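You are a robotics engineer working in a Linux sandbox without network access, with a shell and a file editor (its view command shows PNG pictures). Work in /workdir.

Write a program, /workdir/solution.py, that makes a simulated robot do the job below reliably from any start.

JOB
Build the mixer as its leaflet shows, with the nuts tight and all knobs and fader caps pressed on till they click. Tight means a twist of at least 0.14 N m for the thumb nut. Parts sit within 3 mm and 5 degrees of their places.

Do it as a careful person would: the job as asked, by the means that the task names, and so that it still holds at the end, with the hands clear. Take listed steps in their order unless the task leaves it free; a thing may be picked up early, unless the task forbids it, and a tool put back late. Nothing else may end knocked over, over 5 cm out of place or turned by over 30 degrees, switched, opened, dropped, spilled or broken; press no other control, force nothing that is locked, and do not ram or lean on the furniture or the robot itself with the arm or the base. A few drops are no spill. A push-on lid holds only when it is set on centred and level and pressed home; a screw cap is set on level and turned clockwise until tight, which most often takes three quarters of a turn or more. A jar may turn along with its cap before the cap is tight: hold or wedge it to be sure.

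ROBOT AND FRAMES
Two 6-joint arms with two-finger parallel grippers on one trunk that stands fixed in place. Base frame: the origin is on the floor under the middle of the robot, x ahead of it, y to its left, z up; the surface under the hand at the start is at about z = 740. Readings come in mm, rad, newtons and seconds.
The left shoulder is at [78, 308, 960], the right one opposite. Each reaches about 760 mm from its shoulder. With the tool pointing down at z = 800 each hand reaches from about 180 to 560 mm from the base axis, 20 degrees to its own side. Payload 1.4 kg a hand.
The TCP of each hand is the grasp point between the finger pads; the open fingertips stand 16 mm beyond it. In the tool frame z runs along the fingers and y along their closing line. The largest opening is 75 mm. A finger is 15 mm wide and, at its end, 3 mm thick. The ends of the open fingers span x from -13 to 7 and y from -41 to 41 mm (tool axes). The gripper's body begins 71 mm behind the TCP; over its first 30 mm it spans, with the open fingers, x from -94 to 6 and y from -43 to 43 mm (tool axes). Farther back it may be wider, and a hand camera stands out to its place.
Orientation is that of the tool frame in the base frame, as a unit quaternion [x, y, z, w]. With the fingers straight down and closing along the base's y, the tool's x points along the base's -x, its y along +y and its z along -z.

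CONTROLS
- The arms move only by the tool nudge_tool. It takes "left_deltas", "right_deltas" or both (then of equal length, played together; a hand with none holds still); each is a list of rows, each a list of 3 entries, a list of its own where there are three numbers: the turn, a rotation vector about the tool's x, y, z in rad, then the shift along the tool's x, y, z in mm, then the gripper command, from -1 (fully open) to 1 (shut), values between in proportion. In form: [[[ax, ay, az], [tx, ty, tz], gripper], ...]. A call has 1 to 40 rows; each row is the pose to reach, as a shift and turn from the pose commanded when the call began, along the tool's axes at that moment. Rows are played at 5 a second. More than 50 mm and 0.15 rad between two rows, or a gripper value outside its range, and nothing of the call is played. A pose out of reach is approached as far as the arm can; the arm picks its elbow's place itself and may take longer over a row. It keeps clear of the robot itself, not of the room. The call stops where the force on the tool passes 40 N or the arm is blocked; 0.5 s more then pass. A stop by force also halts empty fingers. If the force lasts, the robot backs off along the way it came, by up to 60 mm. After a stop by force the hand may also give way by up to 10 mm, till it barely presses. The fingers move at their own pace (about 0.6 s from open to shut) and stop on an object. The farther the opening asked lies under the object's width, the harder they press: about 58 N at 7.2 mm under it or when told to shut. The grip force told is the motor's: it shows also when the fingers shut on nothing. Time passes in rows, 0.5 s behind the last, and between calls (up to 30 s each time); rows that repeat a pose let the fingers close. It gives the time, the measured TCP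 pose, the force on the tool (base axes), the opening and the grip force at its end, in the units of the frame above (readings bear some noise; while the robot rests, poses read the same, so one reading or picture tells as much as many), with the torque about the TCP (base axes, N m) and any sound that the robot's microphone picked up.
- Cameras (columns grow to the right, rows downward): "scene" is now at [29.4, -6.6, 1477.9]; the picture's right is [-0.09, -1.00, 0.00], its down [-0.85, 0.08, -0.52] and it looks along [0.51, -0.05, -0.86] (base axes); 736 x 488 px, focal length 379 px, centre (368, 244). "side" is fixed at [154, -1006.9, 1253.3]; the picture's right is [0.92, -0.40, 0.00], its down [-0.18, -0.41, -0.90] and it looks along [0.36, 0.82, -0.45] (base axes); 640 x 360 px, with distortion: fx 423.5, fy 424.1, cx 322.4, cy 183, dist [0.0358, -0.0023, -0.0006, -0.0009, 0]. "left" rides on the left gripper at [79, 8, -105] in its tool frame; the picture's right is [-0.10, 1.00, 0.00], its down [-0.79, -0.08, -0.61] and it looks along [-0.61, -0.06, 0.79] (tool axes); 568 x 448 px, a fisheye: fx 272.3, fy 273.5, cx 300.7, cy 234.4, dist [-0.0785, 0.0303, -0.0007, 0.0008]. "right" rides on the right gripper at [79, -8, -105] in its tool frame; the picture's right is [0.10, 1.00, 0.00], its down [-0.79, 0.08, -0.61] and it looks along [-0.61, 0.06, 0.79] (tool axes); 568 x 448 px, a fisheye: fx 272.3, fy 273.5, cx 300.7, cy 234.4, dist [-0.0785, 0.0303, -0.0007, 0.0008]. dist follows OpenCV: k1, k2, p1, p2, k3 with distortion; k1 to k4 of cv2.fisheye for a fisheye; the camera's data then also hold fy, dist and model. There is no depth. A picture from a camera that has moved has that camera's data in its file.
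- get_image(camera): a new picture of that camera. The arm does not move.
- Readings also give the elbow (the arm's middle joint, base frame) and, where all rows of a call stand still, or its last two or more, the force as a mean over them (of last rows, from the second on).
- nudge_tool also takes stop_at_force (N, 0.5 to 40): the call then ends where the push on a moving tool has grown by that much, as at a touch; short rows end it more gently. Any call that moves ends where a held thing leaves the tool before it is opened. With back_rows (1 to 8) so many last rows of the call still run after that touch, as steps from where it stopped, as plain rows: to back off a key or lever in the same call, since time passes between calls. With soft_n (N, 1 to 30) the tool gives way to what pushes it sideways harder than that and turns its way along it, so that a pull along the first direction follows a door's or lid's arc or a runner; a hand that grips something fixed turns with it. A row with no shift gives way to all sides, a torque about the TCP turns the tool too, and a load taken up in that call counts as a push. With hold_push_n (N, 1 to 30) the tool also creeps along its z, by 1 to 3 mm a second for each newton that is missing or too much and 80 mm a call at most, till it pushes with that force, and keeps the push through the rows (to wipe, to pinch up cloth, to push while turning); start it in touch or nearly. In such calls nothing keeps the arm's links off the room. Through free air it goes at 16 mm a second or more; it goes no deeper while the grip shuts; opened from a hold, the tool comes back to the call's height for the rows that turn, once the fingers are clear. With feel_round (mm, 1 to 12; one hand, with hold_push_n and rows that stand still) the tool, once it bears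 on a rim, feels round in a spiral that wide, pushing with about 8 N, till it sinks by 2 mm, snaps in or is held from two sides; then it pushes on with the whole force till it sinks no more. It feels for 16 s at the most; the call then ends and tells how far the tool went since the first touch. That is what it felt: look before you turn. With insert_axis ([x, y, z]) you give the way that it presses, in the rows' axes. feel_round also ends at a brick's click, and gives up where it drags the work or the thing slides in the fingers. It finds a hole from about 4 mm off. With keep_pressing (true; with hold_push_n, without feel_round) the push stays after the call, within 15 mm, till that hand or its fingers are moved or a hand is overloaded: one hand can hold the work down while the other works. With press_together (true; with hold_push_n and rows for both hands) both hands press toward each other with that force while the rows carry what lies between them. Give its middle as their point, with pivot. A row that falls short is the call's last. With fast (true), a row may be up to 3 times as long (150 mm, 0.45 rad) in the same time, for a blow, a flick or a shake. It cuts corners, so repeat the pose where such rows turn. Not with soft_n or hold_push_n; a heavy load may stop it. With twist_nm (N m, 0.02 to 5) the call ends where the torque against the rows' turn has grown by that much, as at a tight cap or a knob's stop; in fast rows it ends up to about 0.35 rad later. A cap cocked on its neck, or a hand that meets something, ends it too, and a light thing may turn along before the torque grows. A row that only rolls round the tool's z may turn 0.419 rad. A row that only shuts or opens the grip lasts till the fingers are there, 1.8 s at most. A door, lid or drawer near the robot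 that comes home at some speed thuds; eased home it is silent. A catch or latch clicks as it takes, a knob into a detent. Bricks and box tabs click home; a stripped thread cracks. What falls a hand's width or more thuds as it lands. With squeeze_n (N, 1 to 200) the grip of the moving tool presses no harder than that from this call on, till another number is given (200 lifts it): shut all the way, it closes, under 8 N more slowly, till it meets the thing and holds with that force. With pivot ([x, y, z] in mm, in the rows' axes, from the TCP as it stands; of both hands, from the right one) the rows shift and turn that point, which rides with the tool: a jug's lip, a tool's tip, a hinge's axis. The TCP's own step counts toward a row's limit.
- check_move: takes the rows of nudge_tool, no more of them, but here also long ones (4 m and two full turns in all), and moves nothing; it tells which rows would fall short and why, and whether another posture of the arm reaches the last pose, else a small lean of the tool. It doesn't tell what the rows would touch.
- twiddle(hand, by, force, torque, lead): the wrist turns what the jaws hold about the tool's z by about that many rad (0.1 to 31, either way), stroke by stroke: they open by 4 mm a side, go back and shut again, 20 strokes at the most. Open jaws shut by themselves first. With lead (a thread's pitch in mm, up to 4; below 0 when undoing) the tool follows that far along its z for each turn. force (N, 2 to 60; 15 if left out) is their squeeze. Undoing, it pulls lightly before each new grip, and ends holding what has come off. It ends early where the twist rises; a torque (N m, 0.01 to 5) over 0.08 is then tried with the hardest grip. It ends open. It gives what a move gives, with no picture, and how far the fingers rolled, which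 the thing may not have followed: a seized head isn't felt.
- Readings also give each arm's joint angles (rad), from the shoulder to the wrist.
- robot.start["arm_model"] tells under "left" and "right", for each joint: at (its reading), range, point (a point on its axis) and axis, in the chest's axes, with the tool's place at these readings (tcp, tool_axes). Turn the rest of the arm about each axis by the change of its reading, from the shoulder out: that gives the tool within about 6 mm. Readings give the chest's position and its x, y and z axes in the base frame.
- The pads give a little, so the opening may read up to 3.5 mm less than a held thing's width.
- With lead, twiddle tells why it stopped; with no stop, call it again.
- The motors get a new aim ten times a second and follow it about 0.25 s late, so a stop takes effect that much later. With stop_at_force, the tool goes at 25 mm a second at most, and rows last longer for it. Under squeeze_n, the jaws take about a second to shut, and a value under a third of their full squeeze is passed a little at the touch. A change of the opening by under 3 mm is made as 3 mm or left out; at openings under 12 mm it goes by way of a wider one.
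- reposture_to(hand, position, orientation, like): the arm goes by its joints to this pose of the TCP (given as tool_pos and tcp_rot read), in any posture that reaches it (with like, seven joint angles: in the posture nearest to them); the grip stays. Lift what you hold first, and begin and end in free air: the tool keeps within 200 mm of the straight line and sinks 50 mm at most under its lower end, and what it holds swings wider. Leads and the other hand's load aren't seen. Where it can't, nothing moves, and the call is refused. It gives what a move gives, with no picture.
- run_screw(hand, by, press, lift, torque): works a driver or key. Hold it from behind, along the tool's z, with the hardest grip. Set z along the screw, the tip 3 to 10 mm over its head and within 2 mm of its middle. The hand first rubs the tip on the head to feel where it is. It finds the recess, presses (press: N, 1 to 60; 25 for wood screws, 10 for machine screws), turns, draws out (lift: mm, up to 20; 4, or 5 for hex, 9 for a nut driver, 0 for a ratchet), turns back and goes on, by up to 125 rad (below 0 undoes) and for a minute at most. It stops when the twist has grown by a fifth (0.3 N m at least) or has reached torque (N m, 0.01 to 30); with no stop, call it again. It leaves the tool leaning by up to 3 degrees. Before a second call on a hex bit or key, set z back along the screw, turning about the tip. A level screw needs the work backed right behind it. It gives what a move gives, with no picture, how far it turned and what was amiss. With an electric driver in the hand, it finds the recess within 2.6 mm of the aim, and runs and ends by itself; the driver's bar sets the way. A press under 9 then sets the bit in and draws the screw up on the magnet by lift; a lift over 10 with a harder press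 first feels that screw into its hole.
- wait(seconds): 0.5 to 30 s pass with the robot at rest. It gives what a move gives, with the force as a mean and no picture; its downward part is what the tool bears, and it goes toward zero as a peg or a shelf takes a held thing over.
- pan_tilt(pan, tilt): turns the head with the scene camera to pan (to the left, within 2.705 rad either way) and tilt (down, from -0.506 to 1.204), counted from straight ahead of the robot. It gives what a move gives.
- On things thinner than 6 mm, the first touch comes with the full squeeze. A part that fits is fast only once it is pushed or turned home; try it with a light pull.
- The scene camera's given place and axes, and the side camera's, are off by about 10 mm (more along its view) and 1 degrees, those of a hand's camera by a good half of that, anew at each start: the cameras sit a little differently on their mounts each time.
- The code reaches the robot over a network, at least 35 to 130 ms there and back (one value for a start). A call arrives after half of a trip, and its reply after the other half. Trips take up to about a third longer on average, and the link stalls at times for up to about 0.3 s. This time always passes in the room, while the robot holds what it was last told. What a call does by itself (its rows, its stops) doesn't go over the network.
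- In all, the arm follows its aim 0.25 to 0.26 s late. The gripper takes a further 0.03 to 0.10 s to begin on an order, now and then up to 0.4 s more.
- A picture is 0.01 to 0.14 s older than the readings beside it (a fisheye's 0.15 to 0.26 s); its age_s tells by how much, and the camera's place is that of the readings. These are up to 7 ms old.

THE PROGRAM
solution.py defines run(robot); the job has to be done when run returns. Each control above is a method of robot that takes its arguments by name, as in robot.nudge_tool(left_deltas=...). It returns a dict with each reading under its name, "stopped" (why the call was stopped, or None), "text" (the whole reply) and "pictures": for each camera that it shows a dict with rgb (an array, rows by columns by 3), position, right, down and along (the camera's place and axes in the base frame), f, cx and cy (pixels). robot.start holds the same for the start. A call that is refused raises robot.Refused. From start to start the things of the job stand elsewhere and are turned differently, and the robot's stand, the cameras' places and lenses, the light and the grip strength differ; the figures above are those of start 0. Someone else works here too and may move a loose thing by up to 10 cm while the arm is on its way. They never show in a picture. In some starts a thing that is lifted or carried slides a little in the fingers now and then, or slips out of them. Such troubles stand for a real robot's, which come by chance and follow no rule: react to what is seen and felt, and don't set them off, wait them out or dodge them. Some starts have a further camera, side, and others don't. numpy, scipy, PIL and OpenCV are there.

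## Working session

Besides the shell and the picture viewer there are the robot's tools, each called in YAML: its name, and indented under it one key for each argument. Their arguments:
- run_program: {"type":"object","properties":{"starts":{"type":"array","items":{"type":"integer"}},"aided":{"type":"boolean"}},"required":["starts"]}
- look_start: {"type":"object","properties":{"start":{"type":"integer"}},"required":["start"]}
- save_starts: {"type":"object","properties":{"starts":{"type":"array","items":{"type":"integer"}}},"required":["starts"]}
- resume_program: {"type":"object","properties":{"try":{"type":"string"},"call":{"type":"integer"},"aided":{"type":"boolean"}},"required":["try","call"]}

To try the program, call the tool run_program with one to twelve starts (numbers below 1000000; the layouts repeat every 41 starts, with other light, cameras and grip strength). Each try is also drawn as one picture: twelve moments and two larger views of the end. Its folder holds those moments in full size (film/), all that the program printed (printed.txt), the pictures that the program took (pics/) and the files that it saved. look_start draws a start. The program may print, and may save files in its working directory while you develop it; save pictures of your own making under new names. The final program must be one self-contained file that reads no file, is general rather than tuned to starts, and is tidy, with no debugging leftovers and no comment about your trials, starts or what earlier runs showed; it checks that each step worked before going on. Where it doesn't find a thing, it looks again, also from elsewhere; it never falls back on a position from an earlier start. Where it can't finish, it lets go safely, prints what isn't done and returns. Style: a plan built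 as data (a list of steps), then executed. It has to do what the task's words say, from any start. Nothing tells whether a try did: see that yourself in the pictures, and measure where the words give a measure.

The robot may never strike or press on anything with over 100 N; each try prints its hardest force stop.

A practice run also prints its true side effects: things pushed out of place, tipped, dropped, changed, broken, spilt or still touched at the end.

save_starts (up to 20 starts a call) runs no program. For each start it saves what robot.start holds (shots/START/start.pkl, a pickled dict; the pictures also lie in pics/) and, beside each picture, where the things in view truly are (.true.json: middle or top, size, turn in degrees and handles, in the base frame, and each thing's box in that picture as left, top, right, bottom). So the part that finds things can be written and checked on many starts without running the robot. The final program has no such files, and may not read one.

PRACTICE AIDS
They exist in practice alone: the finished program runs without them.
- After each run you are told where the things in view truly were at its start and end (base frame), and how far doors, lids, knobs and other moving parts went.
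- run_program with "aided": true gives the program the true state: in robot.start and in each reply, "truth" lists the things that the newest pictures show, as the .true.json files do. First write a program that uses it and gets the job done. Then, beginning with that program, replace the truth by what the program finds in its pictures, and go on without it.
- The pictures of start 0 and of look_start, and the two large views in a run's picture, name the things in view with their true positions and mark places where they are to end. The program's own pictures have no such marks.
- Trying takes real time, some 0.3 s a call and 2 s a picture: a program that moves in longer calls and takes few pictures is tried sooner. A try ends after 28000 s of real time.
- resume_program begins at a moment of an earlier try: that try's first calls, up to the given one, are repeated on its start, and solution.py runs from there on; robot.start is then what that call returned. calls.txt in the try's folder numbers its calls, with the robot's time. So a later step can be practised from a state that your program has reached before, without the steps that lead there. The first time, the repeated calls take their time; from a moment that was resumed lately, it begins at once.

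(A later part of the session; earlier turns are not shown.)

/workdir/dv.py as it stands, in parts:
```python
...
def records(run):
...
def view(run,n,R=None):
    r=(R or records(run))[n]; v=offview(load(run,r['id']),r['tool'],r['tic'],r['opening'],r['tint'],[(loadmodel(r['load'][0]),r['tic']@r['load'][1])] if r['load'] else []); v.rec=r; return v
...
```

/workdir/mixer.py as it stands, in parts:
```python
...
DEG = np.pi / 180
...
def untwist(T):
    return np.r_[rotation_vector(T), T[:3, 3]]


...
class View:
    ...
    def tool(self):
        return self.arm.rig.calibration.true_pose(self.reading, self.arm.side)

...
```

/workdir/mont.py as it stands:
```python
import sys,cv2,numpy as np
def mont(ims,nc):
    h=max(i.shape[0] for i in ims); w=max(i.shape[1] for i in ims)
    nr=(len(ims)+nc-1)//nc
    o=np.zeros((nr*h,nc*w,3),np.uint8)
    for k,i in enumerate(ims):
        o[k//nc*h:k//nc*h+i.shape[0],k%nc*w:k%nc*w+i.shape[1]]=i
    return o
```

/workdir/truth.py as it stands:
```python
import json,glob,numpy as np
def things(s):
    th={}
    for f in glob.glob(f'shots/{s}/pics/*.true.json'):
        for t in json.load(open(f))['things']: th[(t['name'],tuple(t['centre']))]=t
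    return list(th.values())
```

```bash
cd /workdir; cat src/c_models.py src/f_bench.py; cat dv.py ob.py t28.py
```

```text
# ---------------------------------------------------------------- the kit and the fingers
# The mixer's frame has x towards the MAIN side, y towards the GAIN row and z up from its foot.

COLUMNS = (-69, -23, 23, 69)  # CH1, CH2, CH3, MAIN
GAIN_ROW, TONE_ROW, MAIN_ROW, FADER_ROW = 52, 14, -36, -38
STUDS = [(x, y) for x in (-111, 111) for y in (-76, 76)]
RACK_SLOTS = (-66, -22, 22, 66)
RACK_FLOOR, CASE_FLOOR, PLATE_FOOT, PLATE_TOP, STUD_TOP, SHAFT_TOP, LEVER_TOP = 6.0, 8.0, 50.0, 52.0, 60.5, 68.0, 63.0
HANDLE_X, HANDLE_Z = 111.0, 31.0
SIGNS = (-1, 1)
CREAM = (225, 215, 190)
GROUND = [box((-900, 900), (-900, 900), (-20, 0), (112, 130, 145), tracked=False)]
PLATE_GROUND = [box((-900, 900), (-900, 900), (-20, 0), CREAM, tracked=False)]


def card_model(main, x=0.0, z=0.0):
    board = ((200, 75, 65), (125, 38, 25)) if main else ((70, 125, 75), (40, 58, 25))
    solids = [box(around(x, 1.26), (-72, 72), (z, z + 35.7), *board)]
    solids += [box(around(x, 2.4), (s * 72, s * 80), (z, z + 37.7), (62, 60, 60), (38, 35, 35)) for s in SIGNS]
    for y in (GAIN_ROW, MAIN_ROW if main else TONE_ROW):
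        solids += [box(around(x, 5.85), around(y, 6.9), (z + 26.6, z + 39.5), (55, 90, 95), (40, 58, 52)),
                   cylinder(x, y, 2.5, (z + 39.5, z + 60), (170, 165, 160), (125, 115, 105), sides=10)]
    if not main:
        solids += [box(around(x, 4.7), around(FADER_ROW, 31.9), (z + 28.6, z + 39.7), ANY),
                   box(around(x, 1.2), around(FADER_ROW, 4), (z + 39.7, z + 55), ANY)]
    return solids


def rack_model():
    solids = [box((-88.2, 88.2), (-83.1, 83.1), (0, RACK_FLOOR), (155, 115, 75))]
    for a, b in zip((-89.5, *RACK_SLOTS), (*RACK_SLOTS, 89.5)):
        solids += [box((a + 1.6, b - 1.6), around(s * 64, 4.9), (RACK_FLOOR, 26), (190, 140, 90), (110, 70, 35))
                   for s in SIGNS]
    return solids


def case_model():
    wall, red = ((80, 80, 82), (48, 48, 50)), (175, 50, 40)
    solids = [box((-122, 122), (-86, 86), (2, CASE_FLOOR), (35, 105, 55))]
    for s in SIGNS:
        solids += [box((-126.7, 126.7), (s * 85.9, s * 89.5), (2, PLATE_FOOT), *wall),
                   box((s * 122, s * 126.7), (-86, 86), (2, PLATE_FOOT), *wall),
                   box((s * 126.7, s * 137.1), (-90.7, 90.7), (2, 48.4), (125, 85, 60))]
        for x in COLUMNS:
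            main = x == COLUMNS[-1]
            solids.append(box(around(x + s * 4.7, 1.75), (-29.6, 29.6), (CASE_FLOOR, 12.8), red if main else (40, 40, 40)))
            solids += [box(around(x + s * 6.2, 1.6), around(end * 78.9, 7.2), (CASE_FLOOR, 42.3), red if main else (200, 195, 175))
                       for end in SIGNS]
    for x, y in STUDS:
        solids += [cylinder(x, y, 5.5, (CASE_FLOOR, PLATE_FOOT), (170, 170, 170), ANY, sides=6, tracked=False),
                   cylinder(x, y, 1.9, (PLATE_FOOT, STUD_TOP), ANY, sides=8)]
    return solids


def plate_model(z=0.0, hole=(85, 100, 110)):
    face = (z + 2, z + 2.02)
    solids = [box((-125, 125), (-90, 90), (z, face[0]), CREAM, CREAM)]
    for x in COLUMNS:
        main = x == COLUMNS[-1]
        solids += [cylinder(x, y, 4.35, face, hole, flat=True) for y in (GAIN_ROW, MAIN_ROW if main else TONE_ROW)]
        if not main:
            solids.append(box(around(x, 2.7), around(FADER_ROW, 28), face, hole, flat=True))
    solids += [cylinder(x, y, 3.4, face, hole, flat=True) for x, y in STUDS]
    for k, lamp in enumerate([(170, 60, 50), (200, 160, 60)] + [(75, 130, 70)] * 4):
        solids += [box(around(x, 3.1), around(23.1 - 5.83 * k, 1.6), face, lamp, flat=True) for x in (64, 74)]
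    for x in (-HANDLE_X, HANDLE_X):
        solids += [cylinder(x, y, 5, (face[0], z + 30), ANY, sides=6, tracked=False) for y in (-32, 32)]
        solids.append(box(around(x, 4), (-36, 36), around(z + HANDLE_Z, 4), ANY, tracked=False))
    return solids


def round_model(profile, colour, vivid=True):
    """A turned part from its (radius, height) steps."""
    return [cylinder(0, 0, *zip(a, b), colour, colour, sides=20, vivid=vivid) for a, b in zip(profile, profile[1:])]


KNOB = ((8.5, 0), (8.5, 15.6), (7.1, 18))
PART_MODELS = {
    "nut": [cylinder(0, 0, 6.5, (0, 4.4), ANY), cylinder(0, 0, 9.6, (4.4, 13), ANY, sides=20),
            cylinder(0, 0, 3.1, (13, 13.02), ANY, flat=True)],
    "red": round_model(KNOB, (140, 30, 28)),
    "blue": round_model(KNOB, (35, 65, 140)),
    "yellow": round_model(KNOB, (160, 125, 20)),
    "black": round_model(((14, 0), (14, 15.6), (12.6, 18)), (30, 30, 32), vivid=False),
    "cap": [box((-6.6, 6.6), (-11.9, 11.9), (0, 12.4), (215, 205, 195), (85, 85, 85)),
            box((-6.4, 6.4), (-0.6, 0.6), (12.4, 12.42), (60, 55, 50), flat=True)],
}


class Seat:
    """The place of a nut, knob or cap on the mixer, and the pin (stud, shaft or lever) that takes it."""

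    def __init__(self, kind, x, y):
        self.kind, self.home = kind, shift(x, y, PLATE_TOP if kind == "nut" else PLATE_TOP + 2)
        self.top = shift(x, y, {"nut": STUD_TOP, "cap": LEVER_TOP}.get(kind, SHAFT_TOP))
        self.fast = False


def closed_model():
    """What shows of the mixer once the faceplate is on."""
    solids = [box((-126.7, 126.7), (-89.5, 89.5), (2, PLATE_FOOT), (48, 48, 50), (48, 48, 50), tracked=False)]
    solids += [box((s * 126.7, s * 137.1), (-90.7, 90.7), (2, 48.4), (125, 85, 60)) for s in SIGNS]
    solids += [cylinder(x, y, 1.9, (PLATE_TOP, STUD_TOP), ANY, sides=8) for x, y in STUDS]
    for x in COLUMNS:
        main = x == COLUMNS[-1]
        solids += [cylinder(x, y, 2.5, (PLATE_TOP, SHAFT_TOP), (170, 165, 160), (125, 115, 105), sides=10)
                   for y in (GAIN_ROW, MAIN_ROW if main else TONE_ROW)]
        if not main:
            solids.append(box(around(x, 1.2), around(FADER_ROW, 4), (PLATE_TOP, LEVER_TOP), ANY))
    return solids + plate_model(PLATE_FOOT, (70, 65, 55))


# A finger's sections from tip to root, in the tool's frame: z, x from, x to, y from, y to.
FINGER = ((16, -4.7, 7.2, 0, 2.6), (-8.9, -24.8, 6.5, 0.3, 7.4), (-48, -65.8, 7.2, 4.2, 22.9), (-70, -80, 7, 4, 24))


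def finger_model(opening):
    solids = []
    for s in SIGNS:
        rings = [[(x, s * (opening / 2 + y), z) for x, y in ((x0, y0), (x1, y0), (x1, y1), (0.3 * x0 + 0.7 * x1, y1))]
                 for z, x0, x1, y0, y1 in FINGER]
        solids += [Solid(rings[k + 1], rings[k], (30, 30, 32), (30, 30, 32), tracked=k < 2) for k in range(3)]
    return solids


# ---------------------------------------------------------------- what is known of the bench

TALL, BODY_FRONT = 400.0, 158.0
MAIN_SLOT = 2  # of the rack
# Where the hands look from: x, y (mirrored for the right hand), z, yaw and tilt in degrees.
OUTLOOKS = ((350, 410, 950, 0, 0), (500, 420, 950, 5, 20), (400, 330, 970, 10, 18), (430, 240, 950, -30, 20),
            (470, 130, 920, 10, 24), (350, 120, 930, -10, 2), (390, 70, 940, -12, 20))
PARKING = (330, 410, 950, 0, 0)


def outlook(arm, x, y, z, yaw, tilt):
    return arm.within_reach(hand_pose((x, y * arm.side, z), yaw * arm.side * DEG, tilt * DEG))


def agreed(sightings):
    """The parts that several sightings add up to."""
    def support(part, radius):
        return sum(other.weight for other in sightings if other.kind == part.kind and norm(other.place - part.place) < radius)

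    parts = []
    for part in sorted(sightings, key=lambda part: -support(part, 16) - support(part, 5) - part.weight):
        if all(norm(other.place - part.place) > 20 + 8 * (support(part, 5) < 0.5) for other in parts):
            parts.append(Part(part.kind, part.pose, support(part, 16)))
    return parts


class Bench:
    """Where things are, how far the mixer is built, and where there is room."""

    def __init__(self, rig):
        self.rig, self.calibration = rig, rig.calibration
        self.racked, self.carded, self.closed = set(range(4)), set(), False
        self.fitted, self.parts = [], []
        self.table = self.low = None
        self.chance = np.random.default_rng(0)

    def things(self):
        return ["case", "rack"] + ([] if self.closed else ["plate"])

    def place(self, thing):
        return self.calibration.place(thing)

    def model(self, thing, without=None):
        if thing == "plate":
            return plate_model()
        if thing == "rack":
            return rack_model() + [s for k in self.racked for s in card_model(k == MAIN_SLOT, RACK_SLOTS[k], RACK_FLOOR)]
        if self.closed:
            return closed_model() + [s.at(seat.home) for seat in self.fitted if seat is not without for s in PART_MODELS[seat.kind]]
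        return case_model() + [s for k in self.carded for s in card_model(k == 3, COLUMNS[k], CASE_FLOOR)]

    def scene(self, without=()):
        return [(self.model(thing), self.place(thing)) for thing in self.things() if thing not in without]

    def fit(self, view, thing, guess, slide=30):
        return locate(view.picture, self.model(thing) + GROUND, inv(view.camera) @ guess, LOOSE, [view.fingers, *view.held], slide)

    def learn(self, view, thing, fit):
        return self.calibration.learn(thing, view.reading, view.arm.side, inv(view.arm.tool_in_camera) @ fit.pose)

    def search(self, views, thing, rival=None):
        """Finds a large thing anywhere in the pictures and notes its place; gives its view and fit."""
        mark = {"case": ("pale", (125, 90), 50) if self.closed else ("green", (122, 86), 20),
                "rack": ("wood", (88, 83), 12), "plate": ("pale", (125, 90), 2)}[thing]
        rectangles = sorted(((*view.best_rectangle(*mark), view) for view in views), key=lambda r: -r[0])
        for score, T, view in rectangles[:3]:
            turns = np.arange(0, 360, 90 if thing == "rack" else 180) * DEG
            fits = [self.fit(view, thing, T @ pose(about_z(turn)), 25) for turn in turns if score > 0.15]
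            fits = [fit for fit in fits + [rival] if fit and fit.quality > 0.6 and len(fit.outline) > 100
                    and lean_of(view.camera @ fit.pose) < 12 * DEG and abs((view.camera @ fit.pose)[2, 3] - TABLE) < 35]
            if fits:
                fit = max(fits, key=lambda f: f.quality + view.likeness(self.model(thing), f.pose))
                if not self.learn(view, thing, fit):
                    self.calibration.put(thing, view.camera @ fit.pose, 60)
                    if not self.learn(view, thing, fit):
                        continue
                return view, fit
        return None

    def sight(self, view, thing):
        """The pose of a large thing in a view, be it where it was expected or not."""
        self.calibration.loosen(thing, 0.4)
        fit = self.fit(view, thing, self.place(thing), 20)
        if fit.quality < 0.66 or not self.learn(view, thing, fit):
            found = self.search([view], thing, fit)
            if found is None:
                raise Trouble(f"the {thing} is not where it was")
            fit = found[1]
        return view.camera @ fit.pose

    def survey(self):
        """Looks the table over with both hands, from other places each time, and maps it."""
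        views, (left, right) = [], self.rig.arms
        for places in zip(OUTLOOKS, OUTLOOKS[::-1]):
            aside = self.chance.uniform(-1, 1, 5) * (25, 25, 10, 10, 3) * (self.table is not None)
            reply = self.rig.move({arm: [outlook(arm, *(place + aside))] for arm, place in zip((left, right), places)}, 0, rest=3)
            if reply["stopped"]:
                raise Trouble("an arm was stopped while looking round")
            views += [View(left), View(right)]
        left.move(outlook(left, *PARKING))
        self.take_in(views)

    def take_in(self, views):
        """Makes the map anew from a round of pictures."""
        riding = [(part.kind, inv(self.place("case")) @ part.pose) for part in self.parts if part.pose[2, 3] > TABLE + 30]
        for thing in self.things():
            found = self.search(views, thing)
            if found is None:
                raise Trouble(f"the {thing} is not to be seen")
            for view in sorted(views, key=lambda v: v.arm is not found[0].arm):
                if view is not found[0] and self.shows(view, thing):
                    fit = self.fit(view, thing, self.place(thing))
                    if fit.quality > 0.7 and len(fit.outline) > 150:
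                        self.learn(view, thing, fit)
        self.map_table(views)
        self.parts = agreed([part for view in views for part in view.parts(self.scene(), self.table)])
        self.parts += [Part(kind, self.place("case") @ T) for kind, T in riding]

    def notice(self, view):
        """Brings the loose parts that a view shows up to date, and gives them."""
        noticed = []
        for seen in view.parts(self.scene(), self.table):
            nearest = min(self.parts, key=lambda part: norm(part.place - seen.place), default=None)
            if nearest is None or norm(nearest.place - seen.place) > 20:
                if seen.weight > 1.5:
                    self.parts.append(seen)
                    noticed.append(seen)
            elif nearest.kind == seen.kind and seen.weight > 1.5 and nearest not in noticed:
                nearest.pose = seen.pose
                noticed.append(nearest)
        return noticed

    def shows(self, view, thing):
        corners = apply(self.place(thing), [(x, y, 20) for x in (-90, 0, 90) for y in (-70, 0, 70)])
        return view.picture.shows(view.pixels_of(corners)).sum() >= 7 and norm(corners[4] - view.camera[:3, 3]) < 520

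    def map_table(self, views):
        """Marks the table's top, and all room on it and before it that has nothing tall in it."""
        bare = sum(view.on_grid(view.masks["table"] & ~view.covered(), 0) for view in views) > 0.8
        bare = cv2.morphologyEx(bare.astype(np.uint8), cv2.MORPH_OPEN, disc(8))
        known = bare | (self.relief(self.scene(), np.zeros(bare.shape, np.float32)) > 0)
        labels, stats = cv2.connectedComponentsWithStats(cv2.morphologyEx(known, cv2.MORPH_CLOSE, disc(45)))[1:3]
        low = labels == 1 + stats[1:, cv2.CC_STAT_AREA].argmax()
        hull = cv2.convexHull(np.argwhere(low & bare)[:, ::-1].astype(np.int32))
        self.table = cv2.fillConvexPoly(np.zeros_like(bare), hull, 1) > 0
        low |= ~np.logical_or.accumulate(low) & low.any(0)
        self.low = (cv2.morphologyEx(low.astype(np.uint8), cv2.MORPH_CLOSE, disc(10)) > 0) & (GRID[..., 0] > BODY_FRONT)

    def obstacles(self, without=()):
        """The relief of everything on the bench, a little wider than it is."""
        parts = [(PART_MODELS[part.kind], part.pose) for part in self.parts if part not in without and "parts" not in without]
        return cv2.dilate(self.relief(self.scene(without) + parts), disc(CELL))

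    def relief(self, scene, heights=None):
        """The height of what stands on each cell of the grid."""
        heights = np.where(self.low, 0, TALL).astype(np.float32) if heights is None else heights
        for corners in sorted((apply(T, s.corners) for solids, T in scene for s in solids), key=lambda c: c[:, 2].max()):
            outline = cv2.convexHull(np.round((corners[:, 1::-1] - GRID_CORNER[::-1]) / CELL * 16).astype(np.int32))
            cv2.fillConvexPoly(heights, outline, float(corners[:, 2].max() - TABLE), shift=4)
        return heights


import json,glob,pickle,cv2,numpy as np
import mixer as M
from mixer import *
from mont import mont
from truth import things
np.set_printoptions(precision=2,suppress=True,linewidth=170)
def rdir(run): return sorted(glob.glob(f'/workdir/runs/{run}*'),key=len)[0]
def load(run,i):
    f=glob.glob(f'{rdir(run)}/pics/{int(i):03d}_*.png')[0]; d=json.load(open(f[:-3]+'json')); d['rgb']=cv2.imread(f)[...,::-1].copy(); c=Picture(d); c.name=f.split('_')[-1][:-4]; return c
def save(im,f='v/a.png'): cv2.imwrite('/workdir/'+f,np.ascontiguousarray(im[...,::-1]))
def shot(s): return pickle.load(open(f'/workdir/shots/{s}/start.pkl','rb'))
def draw(pic,fits,k=2,gamma=.75,crop=None):
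    im=cv2.resize((255*(pic.rgb/255.)**gamma).astype(np.uint8),None,fx=k,fy=k,interpolation=cv2.INTER_CUBIC); P=[]
    for f in fits:
        o=getattr(f,'outline',f)
        if not hasattr(o,'pixels'): continue
        good=getattr(f,'found',np.ones(len(o),bool)); P.append(o.pixels)
        for p,g in zip(o.pixels,good): cv2.circle(im,tuple(np.round((p+.5)*k-.5).astype(int)),1 if k>2.4 else 0,(0,255,255) if g else (255,0,255),-1)
    if crop is not None and P:
        uv=np.vstack(P); a=np.maximum((uv.min(0)-crop)*k,0).astype(int); b=((uv.max(0)+crop)*k).astype(int); im=im[a[1]:b[1],a[0]:b[0]]
    return np.ascontiguousarray(im[::-1,::-1] if pic.fisheye is not None else im)
class OffView(View):
    tool=property(lambda s:s._tool)
def offview(pic,tool,tic,opening,tint,held=()):
    v=OffView.__new__(OffView); v._tool=tool
    a=type('A',(),{})(); a.picture=lambda:pic; a.reading=tool; a.fingers=lambda:(finger_model(opening),tic); a.carried=lambda:list(held); a.table_tint=tint; a.tool_in_camera=tic; a.opening=opening
    View.__init__(v,a); return v
def records(run):
    f=open(rdir(run)+'/views.pkl','rb'); out=[]
    while 1:
        try: out.append(pickle.load(f))
        except EOFError: break
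    fs=[x for x in sorted(glob.glob(rdir(run)+'/pics/*_[lr]*.png'),key=lambda x:int(x.split('/')[-1].split('_')[0])) if int(x.split('/')[-1].split('_')[0])>0]
    pos=[np.array(json.load(open(x[:-3]+'json'))['position']) for x in fs]; k=0
    for r in out:
        while k<len(fs) and norm(pos[k]-r['position'])>.3: k+=1
        r['id']=int(fs[k].split('/')[-1].split('_')[0]) if k<len(fs) else None; k+=1
    return {r['n']:r for r in out}
def loadmodel(k): return PART_MODELS.get(k) or (plate_model() if k=='plate' else card_model(False))
def view(run,n,R=None):
    r=(R or records(run))[n]; v=offview(load(run,r['id']),r['tool'],r['tic'],r['opening'],r['tint'],[(loadmodel(r['load'][0]),r['tic']@r['load'][1])] if r['load'] else []); v.rec=r; return v
def allrecords(run):
    f=open(rdir(run)+'/views.pkl','rb'); out=[]
    while 1:
        try: out.append(pickle.load(f))
        except EOFError: break
    fs=[x for x in sorted(glob.glob(rdir(run)+'/pics/*_[lr]*.png'),key=lambda x:int(x.split('/')[-1].split('_')[0])) if int(x.split('/')[-1].split('_')[0])>0]
    for r,x in zip(out,fs): r['id']=int(x.split('/')[-1].split('_')[0])
    assert len(out)==len(fs)
    return out
def rview(run,r):
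    v=offview(load(run,r['id']),r['tool'],r['tic'],r['opening'],r['tint'],[(loadmodel(r['load'][0]),r['tic']@r['load'][1])] if r['load'] else []); v.rec=r; return v
# offline bench from the survey that ended at call n of a run
from dv import *
from sv import Stub,mapim
def bench_at(run,n,racked=range(4),carded=(),closed=False):
    A=allrecords(run); R=[r for r in A if n-23<=r['n']<=n]; after=[r for r in A if r['n']>n]
    rig=Rig(Stub(shot(0))); b=Bench(rig); b.racked=set(racked); b.carded=set(carded); b.closed=closed
    for k,T in (after[0] if after else R[-1])['things'].items(): rig.calibration.put(k,T)
    views=[rview(run,r) for r in R]; b.map_table(views); b.parts=agreed([p for v in views for p in v.parts(b.scene(),b.table)])
    return b,views
def first_bench(run):
    R=[r for r in allrecords(run) if r['n']<=24][:14]; rig=Rig(Stub(shot(0))); b=Bench(rig); views=[]
    for r in R:
        a=getattr(rig,r['name']); a.tool_in_camera=r['tic']; a.reading,a.opening=r['tool'],r['opening']; a.table_tint=r['tint']; a.picture=lambda r=r:load(run,r['id']); views.append(View(a))
    b.take_in(views); return b,views
def state(run,n):
    import hx
    class Rb: pass
    return hx.revive(Assembly,Rb(),f'{rdir(run)}/st_{n}.pkl')
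from dv import *
import sys
# plain views, gamma-corrected, upright
run=sys.argv[1]; R=records(run); ims=[]
for n in map(int,sys.argv[2:]):
    n=min(R,key=lambda k:abs(k-n)); p=load(run,R[n]['id']); im=draw(p,[],k=1.3); im=im[int(110*1.3):].copy(); cv2.putText(im,str(n),(5,25),0,.8,(255,255,0),2); ims.append(im)
while len(ims)%2: ims.append(0*ims[0])
save(np.vstack([np.hstack(ims[i:i+2]) for i in range(0,len(ims),2)]))
```

```bash
cd /workdir; grep -n "" runs/037_start6/out.txt | sed -n 1,200p | cut -c1-190 | awk 'NR>=40 && NR<=125'; python3 t28.py 037_start6 196 201 203 233
```

```text
40:    see case l #184 q0.72 1200  jump [ 0.7 -0.1] res [ 0.5 -0.   1.2] [0.  0.3 0.1]
41:    see case l #186 q0.71 1162  jump [ 0.4 -0.1] res [0.3 0.2 0.3] [0.1 0.3 0. ]
42:[182-186] hover L(op9.2) case (-69.0,0.0,8.0;0.0) 42 0.80 -> (413.0,3.8,740.3;-88.3)
43:[182-191] slide_in L(op26.2) case (-69.0,0.0,8.0;0.0) -> 
44:    see case l #192 q0.72 1352  jump [ 0.3 -0.1] res [ 0.3 -0.7  1.7] [-0.2  0.2 -0. ]
45:[191-192] check_card L(op26.2) 0 -> 
46:STEP card of channel 2 #192 t309
47:    see rack l #194 q0.86 1029  jump [-0.1 -0.3] res [-0.3 -0.9  0.2] [ 0.1 -0.1 -0.1]
48:    see rack l #196 q0.87 1093  jump [ 0.  -0.4] res [-0.1 -0.8 -0.1] [ 0.1  0.  -0.1]
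49:[192-196] hover L(op26.2) rack (-22.0,-20.3,44.9;90.0) 44 -> (590.6,292.1,739.9;-91.8)
50:    see case l #201 q0.70 1387  jump [ 0.  -0.1] res [-0.5 -0.4  0.5] [-0.1  0.2  0. ]
51:    see case l #203 q0.69 1443  jump [-0.1 -0. ] res [-0.9 -0.4 -0. ] [-0.2  0.3  0. ]
52:[199-203] hover L(op8.8) case (-23.0,0.0,8.0;0.0) 42 0.80 -> (412.0,3.1,740.0;-88.4)
53:    see case l #208 q0.69 1384  jump [-0.  0.] res [-0.5 -0.3  0.6] [-0.1  0.2 -0. ]
54:    see case l #210 q0.69 1443  jump [-0.1 -0.1] res [-0.9 -0.4 -0.1] [-0.1  0.3 -0. ]
55:[206-210] hover L(op8.8) case (-23.0,0.0,8.0;0.0) 42 0.80 -> (411.9,3.0,739.9;-88.5)
56:    see case l #215 q0.69 1386  jump [0.  0.1] res [-0.4 -0.1  0.1] [-0.1  0.2  0. ]
57:    see case l #219 q0.69 1443  jump [0.1 0.1] res [-0.2  0.2 -0. ] [-0.2  0.3 -0. ]
58:[213-219] hover L(op8.8) case (-23.0,0.0,8.0;0.0) 42 0.80 -> (412.8,3.8,740.0;-88.5)
59:    see case l #224 q0.69 1371  jump [ 0.  -0.1] res [-0.2 -0.1  0.4] [ 0.   0.1 -0. ]
60:    see case l #227 q0.69 1442  jump [-0.2 -0.2] res [-1.  -0.5 -0.1] [-0.1  0.2 -0. ]
61:[222-227] hover L(op8.8) case (-23.0,0.0,8.0;0.0) 42 0.80 -> (411.7,2.9,739.9;-88.5)
62:[199-230] slide_in RAISED Trouble('the card does not go into its slot')
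63:card of channel 2: the card does not go into its slot
64:    see rack l #233 q0.88 855  jump [-0.1 -0.2] res [-0.2 -0.5  0.2] [ 0. -0. -0.]
65:    see rack l #237 q0.88 908  jump [ 0.  -0.3] res [ 0.3 -0.7  0.6] [ 0.1 -0.1 -0. ]
66:    see rack l #241 q0.88 908  jump [ 0.  -0.1] res [-0.1 -0.   0.1] [ 0.2  0.1 -0. ]
67:[231-241] hover L(op8.8) rack (-22.0,0.0,6.0;0.0) 42 0.80 -> (590.7,291.9,740.1;-91.8)
68:    see rack l #246 q0.87 861  jump [ 0.1 -0. ] res [0.3 0.3 0.5] [ 0.1 -0.  -0. ]
69:    see rack l #250 q0.87 908  jump [0.1 0.4] res [0.6 0.9 0.1] [-0.  -0.1  0.1]
70:[244-250] hover L(op8.8) rack (-22.0,0.0,6.0;0.0) 42 0.80 -> (591.6,293.2,740.1;-91.6)
71:    see rack l #255 q0.87 879  jump [0.1 0.2] res [0.3 0.6 0.3] [ 0.1 -0.   0. ]
72:    see rack l #259 q0.88 903  jump [ 0.2 -0.2] res [ 0.6 -0.2  0.5] [ 0.2 -0.1 -0.1]
73:    see rack l #263 q0.89 924  jump [ 0.  -0.1] res [ 0.2  0.2 -0. ] [ 0.2 -0.1 -0.1]
74:    see rack l #267 q0.88 905  jump [0.1 0.1] res [ 0.1  0.6 -0. ] [ 0.1 -0.   0. ]
75:[253-267] hover L(op8.8) rack (-22.0,0.0,6.0;0.0) 42 0.80 -> (591.5,292.9,740.0;-91.7)
76:    see rack l #272 q0.88 868  jump [0.1 0. ] res [ 0.1  0.  -0.2] [-0.   0.1 -0. ]
77:    see rack l #274 q0.88 910  jump [0.1 0.3] res [ 0.3  0.8 -0.3] [ 0.  -0.   0.1]
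78:[270-274] hover L(op8.8) rack (-22.0,0.0,6.0;0.0) 42 0.80 -> (591.9,293.5,739.7;-91.7)
79:[231-277] slide_in RAISED Trouble('the card does not go into its slot')
80:[230-277] put_back RAISED Trouble('the card does not go into its slot')
81:[230-277] free_hands RAISED Trouble('the card does not go into its slot')
82:card of channel 2: the card does not go into its slot
83:    see rack l #280 q0.89 868  jump [0.1 0.1] res [0.2 0.3 0. ] [ 0.  0. -0.]
84:    see rack l #283 q0.88 910  jump [0.2 0.2] res [ 0.4  0.6 -0.2] [ 0.1 -0.   0.1]
85:[278-283] hover L(op8.8) rack (-22.0,0.0,6.0;0.0) 42 0.80 -> (592.3,293.5,739.8;-91.7)
86:    see rack l #288 q0.87 867  jump [ 0.2 -0.1] res [ 0.5 -0.1  0.1] [ 0.1 -0.  -0. ]
87:    see rack l #292 q0.88 912  jump [ 0.2 -0.3] res [ 0.4 -0.4 -0.2] [ 0.2  0.  -0.1]
88:[286-292] hover L(op8.8) rack (-22.0,0.0,6.0;0.0) 42 0.80 -> (592.5,292.2,739.8;-91.9)
89:    see rack l #297 q0.87 869  jump [0.2 0. ] res [0.5 0.4 0.4] [ 0.1 -0.   0. ]
90:    see rack l #299 q0.88 909  jump [ 0.1 -0.1] res [ 0.3  0.1 -0.3] [ 0.2  0.  -0. ]
91:[295-299] hover L(op8.8) rack (-22.0,0.0,6.0;0.0) 42 0.80 -> (592.8,292.6,739.7;-91.9)
92:    see rack l #304 q0.87 870  jump [ 0.1 -0. ] res [0.6 0.1 0.5] [ 0.1 -0.1 -0. ]
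93:    see rack l #307 q0.89 914  jump [0.1 0.2] res [ 0.3  0.7 -0.2] [ 0.1 -0.   0.1]
94:[302-307] hover L(op8.8) rack (-22.0,0.0,6.0;0.0) 42 0.80 -> (593.0,293.4,739.8;-91.7)
95:[278-310] slide_in RAISED Trouble('the card does not go into its slot')
96:[277-310] put_back RAISED Trouble('the card does not go into its slot')
97:[277-310] free_hands RAISED Trouble('the card does not go into its slot')
98:card of channel 2: the card does not go into its slot
99:    see rack l #313 q0.87 865  jump [ 0.2 -0.2] res [ 0.5 -0.4  0.2] [ 0.  -0.  -0.1]
100:    see rack l #317 q0.89 903  jump [ 0.2 -0.3] res [ 0.7 -0.8  0.4] [-0. -0. -0.]
101:    see rack l #321 q0.88 911  jump [ 0.1 -0.3] res [ 0.3 -0.6  0.1] [ 0.1 -0.  -0. ]
102:[311-321] hover L(op8.8) rack (-22.0,0.0,6.0;0.0) 42 0.80 -> (593.5,291.3,740.1;-92.0)
103:    see rack l #326 q0.88 875  jump [0.1 0.4] res [0.3 1.  0.1] [-0.  -0.   0.1]
104:    see rack l #329 q0.89 913  jump [0.  0.4] res [ 0.   1.1 -0.4] [0.1 0.  0.1]
105:[324-329] hover L(op8.8) rack (-22.0,0.0,6.0;0.0) 42 0.80 -> (593.4,293.8,739.6;-91.7)
106:    see rack l #334 q0.89 862  jump [0.1 0.1] res [0.1 0.5 0.5] [ 0.  0. -0.]
107:    see rack l #336 q0.88 918  jump [0.1 0.1] res [ 0.1  0.5 -0.5] [0.1 0.  0. ]
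108:[332-336] hover L(op8.8) rack (-22.0,0.0,6.0;0.0) 42 0.80 -> (593.6,293.4,739.5;-91.8)
109:    see rack l #341 q0.87 859  jump [ 0.1 -0.3] res [ 0.2 -0.5  0.2] [ 0.1 -0.  -0.1]
110:    see rack l #345 q0.89 914  jump [ 0.1 -0.1] res [ 0.1 -0.1 -0.3] [0. 0. 0.]
111:[339-345] hover L(op8.8) rack (-22.0,0.0,6.0;0.0) 42 0.80 -> (593.8,292.6,739.7;-91.9)
112:[311-348] slide_in RAISED Trouble('the card does not go into its slot')
113:[310-348] put_back RAISED Trouble('the card does not go into its slot')
114:[310-348] free_hands RAISED Trouble('the card does not go into its slot')
115:card of channel 2: the card does not go into its slot
116:    see rack l #351 q0.86 866  jump [ 0.2 -0.1] res [ 0.6 -0.1  0.4] [ 0.1 -0.1 -0. ]
117:    see rack l #353 q0.89 918  jump [ 0.1 -0.2] res [-0.1 -0.4 -1.3] [-0.   0.2 -0. ]
118:    see rack l #355 q0.87 920  jump [-0.1 -0.3] res [-0.4 -0.8 -1.1] [ 0.   0.2 -0. ]
119:[349-355] hover L(op8.8) rack (-22.0,0.0,6.0;0.0) 42 0.80 -> (593.4,291.2,738.9;-92.0)
120:    see rack l #360 q0.88 869  jump [0.  0.1] res [-0.   0.2  0.2] [-0.  0.  0.]
121:    see rack l #364 q0.87 969  jump [ 0.2 -0.2] res [ 0.4 -0.1  0.3] [ 0.3  0.  -0. ]
122:[358-364] hover L(op8.8) rack (-22.0,0.0,6.0;0.0) 42 0.80 -> (594.4,291.8,740.3;-92.0)
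123:    see rack l #369 q0.89 874  jump [0.1 0.5] res [0.3 1.2 0.5] [-0.  -0.1  0.1]
124:    see rack l #373 q0.87 975  jump [0.1 0.4] res [ 0.3  1.1 -0.2] [0.1 0.  0. ]
125:    see rack l #377 q0.87 973  jump [ 0.2 -0.2] res [ 0.5 -0.5  0.5] [ 0.1 -0.1 -0.1]
```

View /workdir/v/a.png

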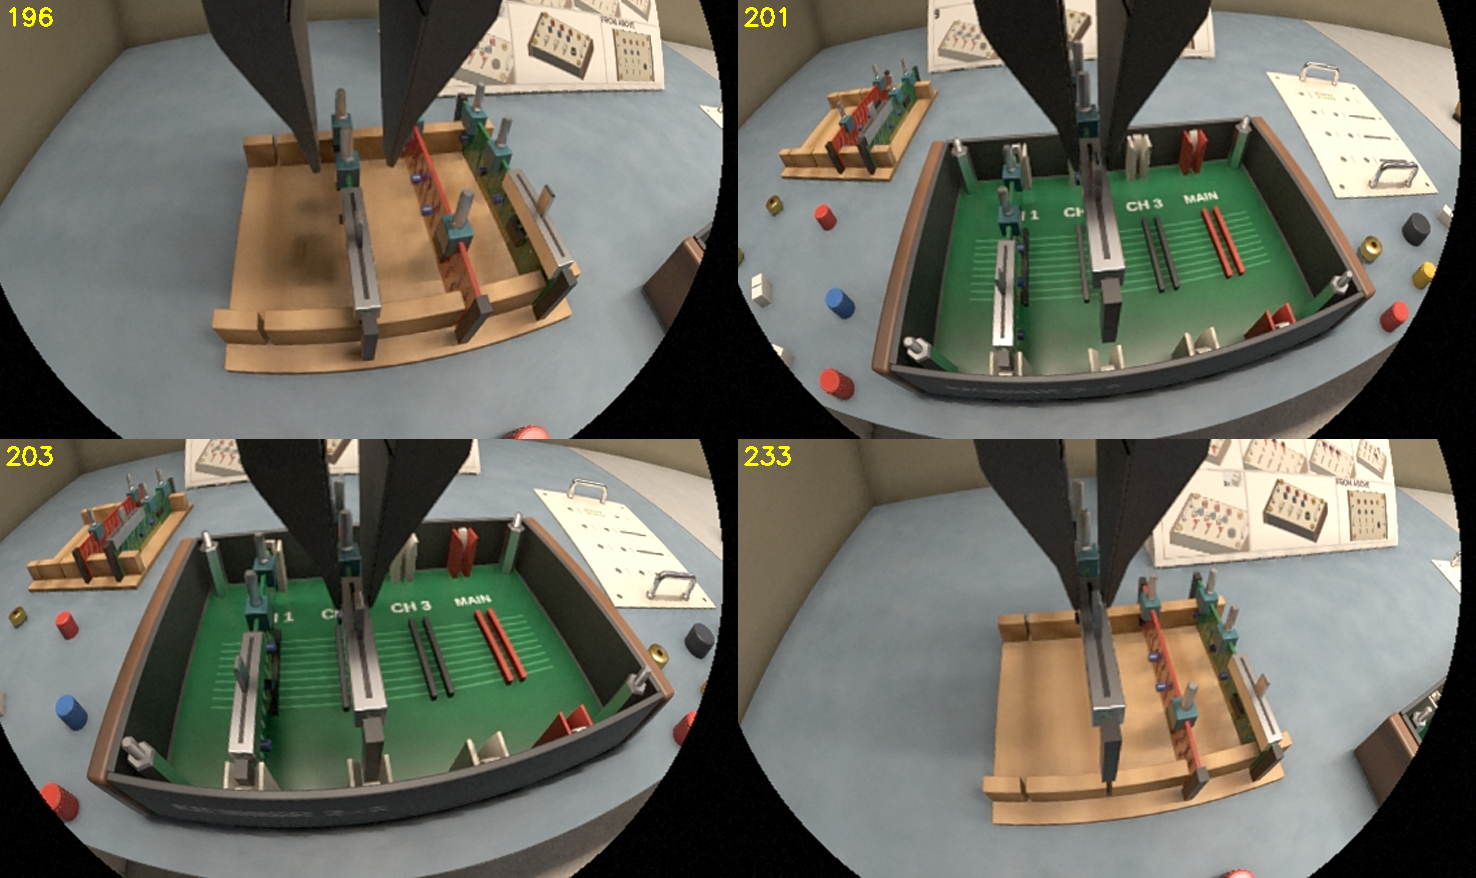

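```bash
cd /workdir; cat src/b_vision.py | sed -n 95,265p; cat > t46.py <<'E'
from dv import *
import sys
run=sys.argv[1]; R=records(run); fs=[]
hold=None
for n in map(int,sys.argv[2:]):
    v=view(run,n,R); r=R[n]; X=r['load'][1]
    if hold is None: hold=X
    print(n,'believed rel first',untwist(inv(hold)@X)[3:].round(1),(untwist(inv(hold)@X)[:3]/DEG).round(1))
    for t in r['truth']:
        if 'card' in t['name']: print('   ',t['name'],t['centre'],t.get('yaw'),{k:v for k,v in t.items() if k not in('name','centre','yaw','size','box')})
    print('    believed world',(v.tool@X)[:3,3].round(1))
E
python3 t46.py 037_start6 184 186 201 203 208 233; sed -n '/def card_grip/,/def plate_leg/p' src/g_planning.py
```

```text
    return middle - half, middle + half


def cylinder(x, y, radius, zs, *colours, sides=16, **options):
    angles = np.arange(sides) * 2 * np.pi / sides
    ring = np.c_[np.cos(angles), np.sin(angles)] * 2 / (1 + np.cos(np.pi / sides))
    rings = (np.c_[ring * r + (x, y), np.full(sides, z)] for r, z in zip(np.broadcast_to(radius, 2), zs))
    return Solid(*rings, *colours, **options)


def cast(scene, rays):
    """Colour, index and distance of the solid that each ray meets. scene: (solids, pose) pairs."""
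    colour, index, depth = np.full((len(rays), 3), -1.0), np.full(len(rays), -1), np.full(len(rays), np.inf)
    count = itertools.count()
    for solids, T in scene:
        eye, ways = -T[:3, 3] @ T[:3, :3], rays @ T[:3, :3]
        for solid, k in zip(solids, count):
            sight = solid.middle - eye
            tangent = sight @ sight - solid.radius ** 2
            near = np.nonzero(ways @ sight > (np.sqrt(tangent) if tangent > 0 else -np.inf))[0]
            if len(near):
                slope = ways[near] @ solid.normals.T
                reach = (solid.offsets - solid.normals @ eye) / np.where(abs(slope) < 1e-9, 1e-9, slope)
                entries = np.where(slope <= -1e-9, reach, -np.inf)
                entry, leave = entries.max(1), np.where(slope > -1e-9, reach, np.inf).min(1)
                hit = (0 < entry) & (entry < leave) & (entry < depth[near])
                near = near[hit]
                colour[near], index[near], depth[near] = solid.colours[entries.argmax(1)[hit]], k, entry[hit]
    return colour, index, depth


class Outline:
    """The visible edge points of a model, with their normals and colour steps in a picture."""

    def __init__(self, picture, solids, T, others=(), spacing=4.0):
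        self.picture = picture
        eye = -T[:3, 3] @ T[:3, :3]
        ends, owner = [], []
        for k, solid in enumerate(solids):
            if solid.tracked:
                a, b = (solid.normals @ eye > solid.offsets)[solid.edges[:, 2:]].T
                ends.append(solid.corners[solid.edges[(a != b) | (a & b & solid.sharp), :2]])
                owner += [k] * len(ends[-1])
        ends = np.vstack(ends)
        lengths = norm(np.diff(picture.project(apply(T, ends)), axis=1)[:, 0], axis=1)
        counts = np.minimum(lengths / spacing + np.arange(len(ends)) * 0.618 % 1, 60).astype(int)
        edge = np.repeat(np.arange(len(ends)), counts)
        part = (np.arange(len(edge)) - (np.cumsum(counts) - counts)[edge] + 0.5) / counts[edge]
        along = (ends[:, 1] - ends[:, 0])[edge]
        self.points, self.owner = ends[edge, 0] + part[:, None] * along, np.array(owner, int)[edge]
        self.pixels = picture.project(apply(T, self.points))
        along = picture.project(apply(T, self.points + along * 1e-3)) - self.pixels
        self.normals = along[:, ::-1] * [-1, 1] / (norm(along, axis=1)[:, None] + 1e-12)
        self.steps, self.vivid = np.zeros_like(self.points), np.array([solid.vivid for solid in solids])[self.owner]
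        self.keep(picture.shows(self.pixels))
        beside = np.vstack([self.pixels + 0.6 * self.normals, self.pixels - 0.6 * self.normals])
        colour, index, depth = (np.array(np.split(a, 2)) for a in cast([(solids, T), *others], picture.rays(beside)))
        own = index == self.owner
        in_front = np.where(own, np.inf, depth).min(0) > norm(apply(T, self.points), axis=1) - 6
        unknown = colour[..., 0] < 0
        steps = (colour[0] - colour[1]) @ OPPONENT.T
        sizes = norm(steps, axis=1)
        steps[self.vivid, 0] = 0
        self.steps = np.where(unknown.any(0)[:, None], 0, steps / (norm(steps, axis=1)[:, None] + 1e-9))
        self.keep(own.any(0) & in_front & (unknown.any(0) | (sizes > 22)) & ~(unknown.all(0) & own.all(0)))

    def __len__(self):
        return len(self.points)

    def keep(self, which):
        for name in ("points", "owner", "pixels", "normals", "steps", "vivid"):
            setattr(self, name, getattr(self, name)[which])

    def response(self, offsets, blur):
        """How strongly the picture shows each point's edge at the given pixel offsets from it."""
        at = (self.pixels[:, None] + offsets).astype(np.float32)
        gx, gy = (cv2.remap(g, at[..., 0], at[..., 1], cv2.INTER_CUBIC if blur < 1 else cv2.INTER_LINEAR)
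                  for g in self.picture.gradients(blur))
        nx, ny = self.normals.T[..., None, None].astype(np.float32)
        across, along = gx * nx + gy * ny, gy * nx - gx * ny
        size = norm(across, axis=-1)
        terms = across * self.steps[:, None].astype(np.float32)
        hue = terms[..., 1] + terms[..., 2]
        expected = hue + np.where(self.vivid[:, None], np.minimum(0.7 * abs(across[..., 0]), 2 * hue), terms[..., 0])
        match = np.where(self.steps.any(1)[:, None], expected, 0.7 * size)
        return match * np.clip(match / (np.hypot(size, 1.5 * norm(along, axis=-1)) + 1e-3), 0, 1)

    def nearest_edges(self, reach):
        """For each point the offset of the best edge along its normal, and a weight for it."""
        way = np.arange(-reach - 0.5, reach + 0.51, 0.5)
        offsets, aside = way[:, None] * self.normals[:, None], 0.8 * self.normals[:, None, ::-1] * [1, -1]
        r = sum(self.response(offsets + s * aside, 0.8 if reach < 6 else 1.2) for s in (-1, 1)) / 2
        mid = r[:, 1:-1]
        peaks = (mid >= r[:, :-2]) & (mid > r[:, 2:]) & (mid > 2.2)
        merit = peaks * mid / (mid + 6) * np.exp(-0.7 * (way[1:-1] / reach) ** 2)
        best = merit.argmax(1)
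        a, b, c = (r[np.arange(len(r)), best + k] for k in range(3))
        between = 0.25 * np.clip((a - c) / np.minimum(a - 2 * b + c, -1e-6), -1, 1)
        return way[best + 1] + between, (merit.max(1) > 0) * b / (b + 6)

    def jacobian(self, T, normals):
        """Pixel shifts along the normals for a small turn and shift of the model in its own frame."""
        points = apply(T, self.points)
        pixels = self.picture.project(points)
        slopes = np.stack([((self.picture.project(points + 0.01 * axis) - pixels) * normals).sum(1) * 100
                           for axis in T[:3, :3].T], 1)
        return np.c_[np.cross(self.points, slopes), slopes]


class Fit:
    """A model drawn onto a picture's edges, from `start`, and held near `guess` by `spread`."""

    def __init__(self, picture, solids, guess, spread, others=(), start=None, reaches=(10, 6, 4, 2.5, 2), spacing=4.0):
        self.pose, self.quality, self.merit = guess if start is None else start, 0.0, 0.0
        prior = np.diag(np.asarray(spread, float) ** -2)
        for reach in reaches:
            outline = Outline(picture, solids, self.pose, others, spacing)
            if len(outline) < 8:
                return
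            offsets, strength = outline.nearest_edges(reach)
            A, away, x = outline.jacobian(self.pose, outline.normals), untwist(inv(guess) @ self.pose), np.zeros(6)
            for limit in np.geomspace(reach * 1.3, max(reach * 0.4, 1.3), 6):
                weights = strength * np.clip(1 - ((offsets - A @ x) / limit) ** 2, 0, 1) ** 2 / (reach * 0.35) ** 2
                self.information = A.T @ (A * weights[:, None]) + prior
                x = np.linalg.solve(self.information, A.T @ (weights * offsets) - prior @ away)
            self.pose = self.pose @ twist(x)
        self.outline, self.found = outline, (strength > 0) & (abs(offsets - A @ x) < 1)
        self.quality = self.found.mean()
        self.merit = self.quality * len(outline) ** 0.3


def likely_poses(picture, solids, T, others, slide, roll, zoom, count):
    """Poses near T whose outlines match best when slid (px), rolled and zoomed in the picture."""
    outline = Outline(picture, solids, T, others, 5.0)
    if len(outline) < 8:
        return []
    outline.keep(np.random.default_rng(0).permutation(len(outline))[:300])
    n, step, middle = len(outline), 2.5, outline.pixels.mean(0)
    spokes = outline.pixels - middle
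    size = norm(spokes, axis=1).max()
    half, pad = int(slide / step) + 1, int(size * np.hypot(roll, zoom) / step) + 2
    line = np.arange(-half - pad, half + pad + 1) * step
    r = outline.response(np.stack(np.meshgrid(line, line), -1).reshape(-1, 2), 1.6).reshape(n, len(line), -1)
    windows = np.lib.stride_tricks.sliding_window_view(r / (r + 6), (2 * half + 1,) * 2, axis=(1, 2))
    trials = []
    for angle, scale in itertools.product(*(np.arange(-int(v * size / 4), int(v * size / 4) + 1) * 4 / size
                                            for v in (roll, zoom))):
        warped = (1 + scale) * spokes @ about_z(angle)[:2, :2]
        column, row = (np.round((warped - spokes) / step).astype(int) + pad).T
        scores = windows[np.arange(n), row, column].sum(0)
        best = np.array(np.unravel_index(scores.argmax(), scores.shape))
        trials.append((scores.max(), middle + warped + step * (best[::-1] - half)))
    chosen, poses = [], []
    for _, pixels in sorted(trials, key=lambda trial: -trial[0]):
        if len(chosen) < count and all(norm(pixels - other, axis=1).mean() > 5 for other in chosen):
            chosen.append(pixels)
            X, damping = T, np.diag(np.array([0.01, 0.01, 0.05, 30, 30, 30]) ** -2)
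            for _ in range(3):
                A = np.vstack([outline.jacobian(X, axis) for axis in np.eye(2)])
                miss = (pixels - picture.project(apply(X, outline.points))).T.ravel()
                X = X @ twist(np.linalg.solve(A.T @ A / n + damping, A.T @ miss / n))
            poses.append(X)
    return poses


def locate(picture, solids, guess, spread, others=(), slide=40, roll=6 * DEG, zoom=0.08, count=3):
    """The best fit of a model whose pose in the camera's frame is roughly known."""
    starts = [guess] + likely_poses(picture, solids, guess, others, slide, roll, zoom, count)
    return max((Fit(picture, solids, guess, spread, others, start) for start in starts), key=lambda fit: fit.merit)


184 believed rel first [-0. -0. -0.] [-0.  0.  0.]
    channel card [412.0, 69.0, 859.0] -89.0 {'tilt': 1, 'foot_top_z': [829.0, 890.0]}
    channel card [593.0, 223.0, 776.0] -92.0 {'tilt': 0, 'foot_top_z': [746.0, 806.0]}
    channel card [596.0, 311.0, 776.0] -92.0 {'tilt': 0, 'foot_top_z': [746.0, 806.0]}
    main card [595.0, 267.0, 776.0] -92.0 {'tilt': 0, 'foot_top_z': [746.0, 806.0]}
    believed world [407.6  72.7 828.8]
186 believed rel first [-0.7  2.   1.2] [0.4 0.6 0.4]
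    channel card [413.0, 69.0, 821.0] -89.0 {'tilt': 0, 'foot_top_z': [791.0, 852.0]}
    channel card [593.0, 223.0, 776.0] -92.0 {'tilt': 0, 'foot_top_z': [746.0, 806.0]}
    channel card [596.0, 311.0, 776.0] -92.0 {'tilt': 0, 'foot_top_z': [746.0, 806.0]}
    main card [595.0, 267.0, 776.0] -92.0 {'tilt': 0, 'foot_top_z': [746.0, 806.0]}
    believed world [410.8  72.8 791.2]
201 believed rel first [-0. -0. -0.] [-0.  0.  0.]
    channel card [415.0, 70.0, 778.0] -89.0 {'tilt': 0, 'foot_top_z': [748.0, 808.0]}
    channel card [593.0, 223.0, 776.0] -92.0 {'tilt': 0, 'foot_top_z': [746.0, 806.0]}
    channel card [415.0, 23.0, 845.0] -89.0 {'tilt': 0, 'foot_top_z': [814.0, 875.0]}
    main card [595.0, 267.0, 776.0] -92.0 {'tilt': 0, 'foot_top_z': [746.0, 806.0]}
    believed world [411.9  25.8 829.6]
203 believed rel first [-0. -0. -0.] [-0.  0.  0.]
    channel card [415.0, 70.0, 778.0] -89.0 {'tilt': 0, 'foot_top_z': [748.0, 808.0]}
    channel card [593.0, 223.0, 776.0] -92.0 {'tilt': 0, 'foot_top_z': [746.0, 806.0]}
    channel card [415.0, 23.0, 807.0] -89.0 {'tilt': 0, 'foot_top_z': [776.0, 837.0]}
    main card [595.0, 267.0, 776.0] -92.0 {'tilt': 0, 'foot_top_z': [746.0, 806.0]}
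    believed world [412.1  25.4 790.7]
208 believed rel first [-0. -0. -0.] [-0.  0.  0.]
    channel card [415.0, 70.0, 778.0] -89.0 {'tilt': 0, 'foot_top_z': [748.0, 808.0]}
    channel card [593.0, 223.0, 776.0] -92.0 {'tilt': 0, 'foot_top_z': [746.0, 806.0]}
    channel card [415.0, 24.0, 843.0] -89.0 {'tilt': 1, 'foot_top_z': [812.0, 874.0]}
    main card [595.0, 267.0, 776.0] -92.0 {'tilt': 0, 'foot_top_z': [746.0, 806.0]}
    believed world [411.9  26.8 828.1]
233 believed rel first [-0. -0. -0.] [-0.  0.  0.]
    channel card [415.0, 70.0, 778.0] -89.0 {'tilt': 0, 'foot_top_z': [748.0, 808.0]}
    channel card [593.0, 223.0, 776.0] -92.0 {'tilt': 0, 'foot_top_z': [746.0, 806.0]}
    channel card [594.0, 314.0, 845.0] -92.0 {'tilt': 1, 'foot_top_z': [814.0, 876.0]}
    main card [595.0, 267.0, 776.0] -92.0 {'tilt': 0, 'foot_top_z': [746.0, 806.0]}
    believed world [590.1 316.9 829.5]
    def card_grip(self, main, start, end):
        """The arm and the hold with which a card gets from one place to another."""
        holds = np.array([shift(y=0 if main else -17) @ pose(about_z(90 * DEG)) @ pinch(tilt, 21.5) for tilt in TILTS[4:]])
        costs = np.array([awkwardness(arm, start @ holds, 65) + awkwardness(arm, end @ holds, 65) + TILTS[4:] / DEG
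                          for arm in self.arms])
        if not np.isfinite(costs).any():
            raise Trouble("the card is out of reach")
        arm, hold = np.unravel_index(costs.argmin(), costs.shape)
        return self.arms[arm], holds[hold]

    def plate_leg(self, arm):
```

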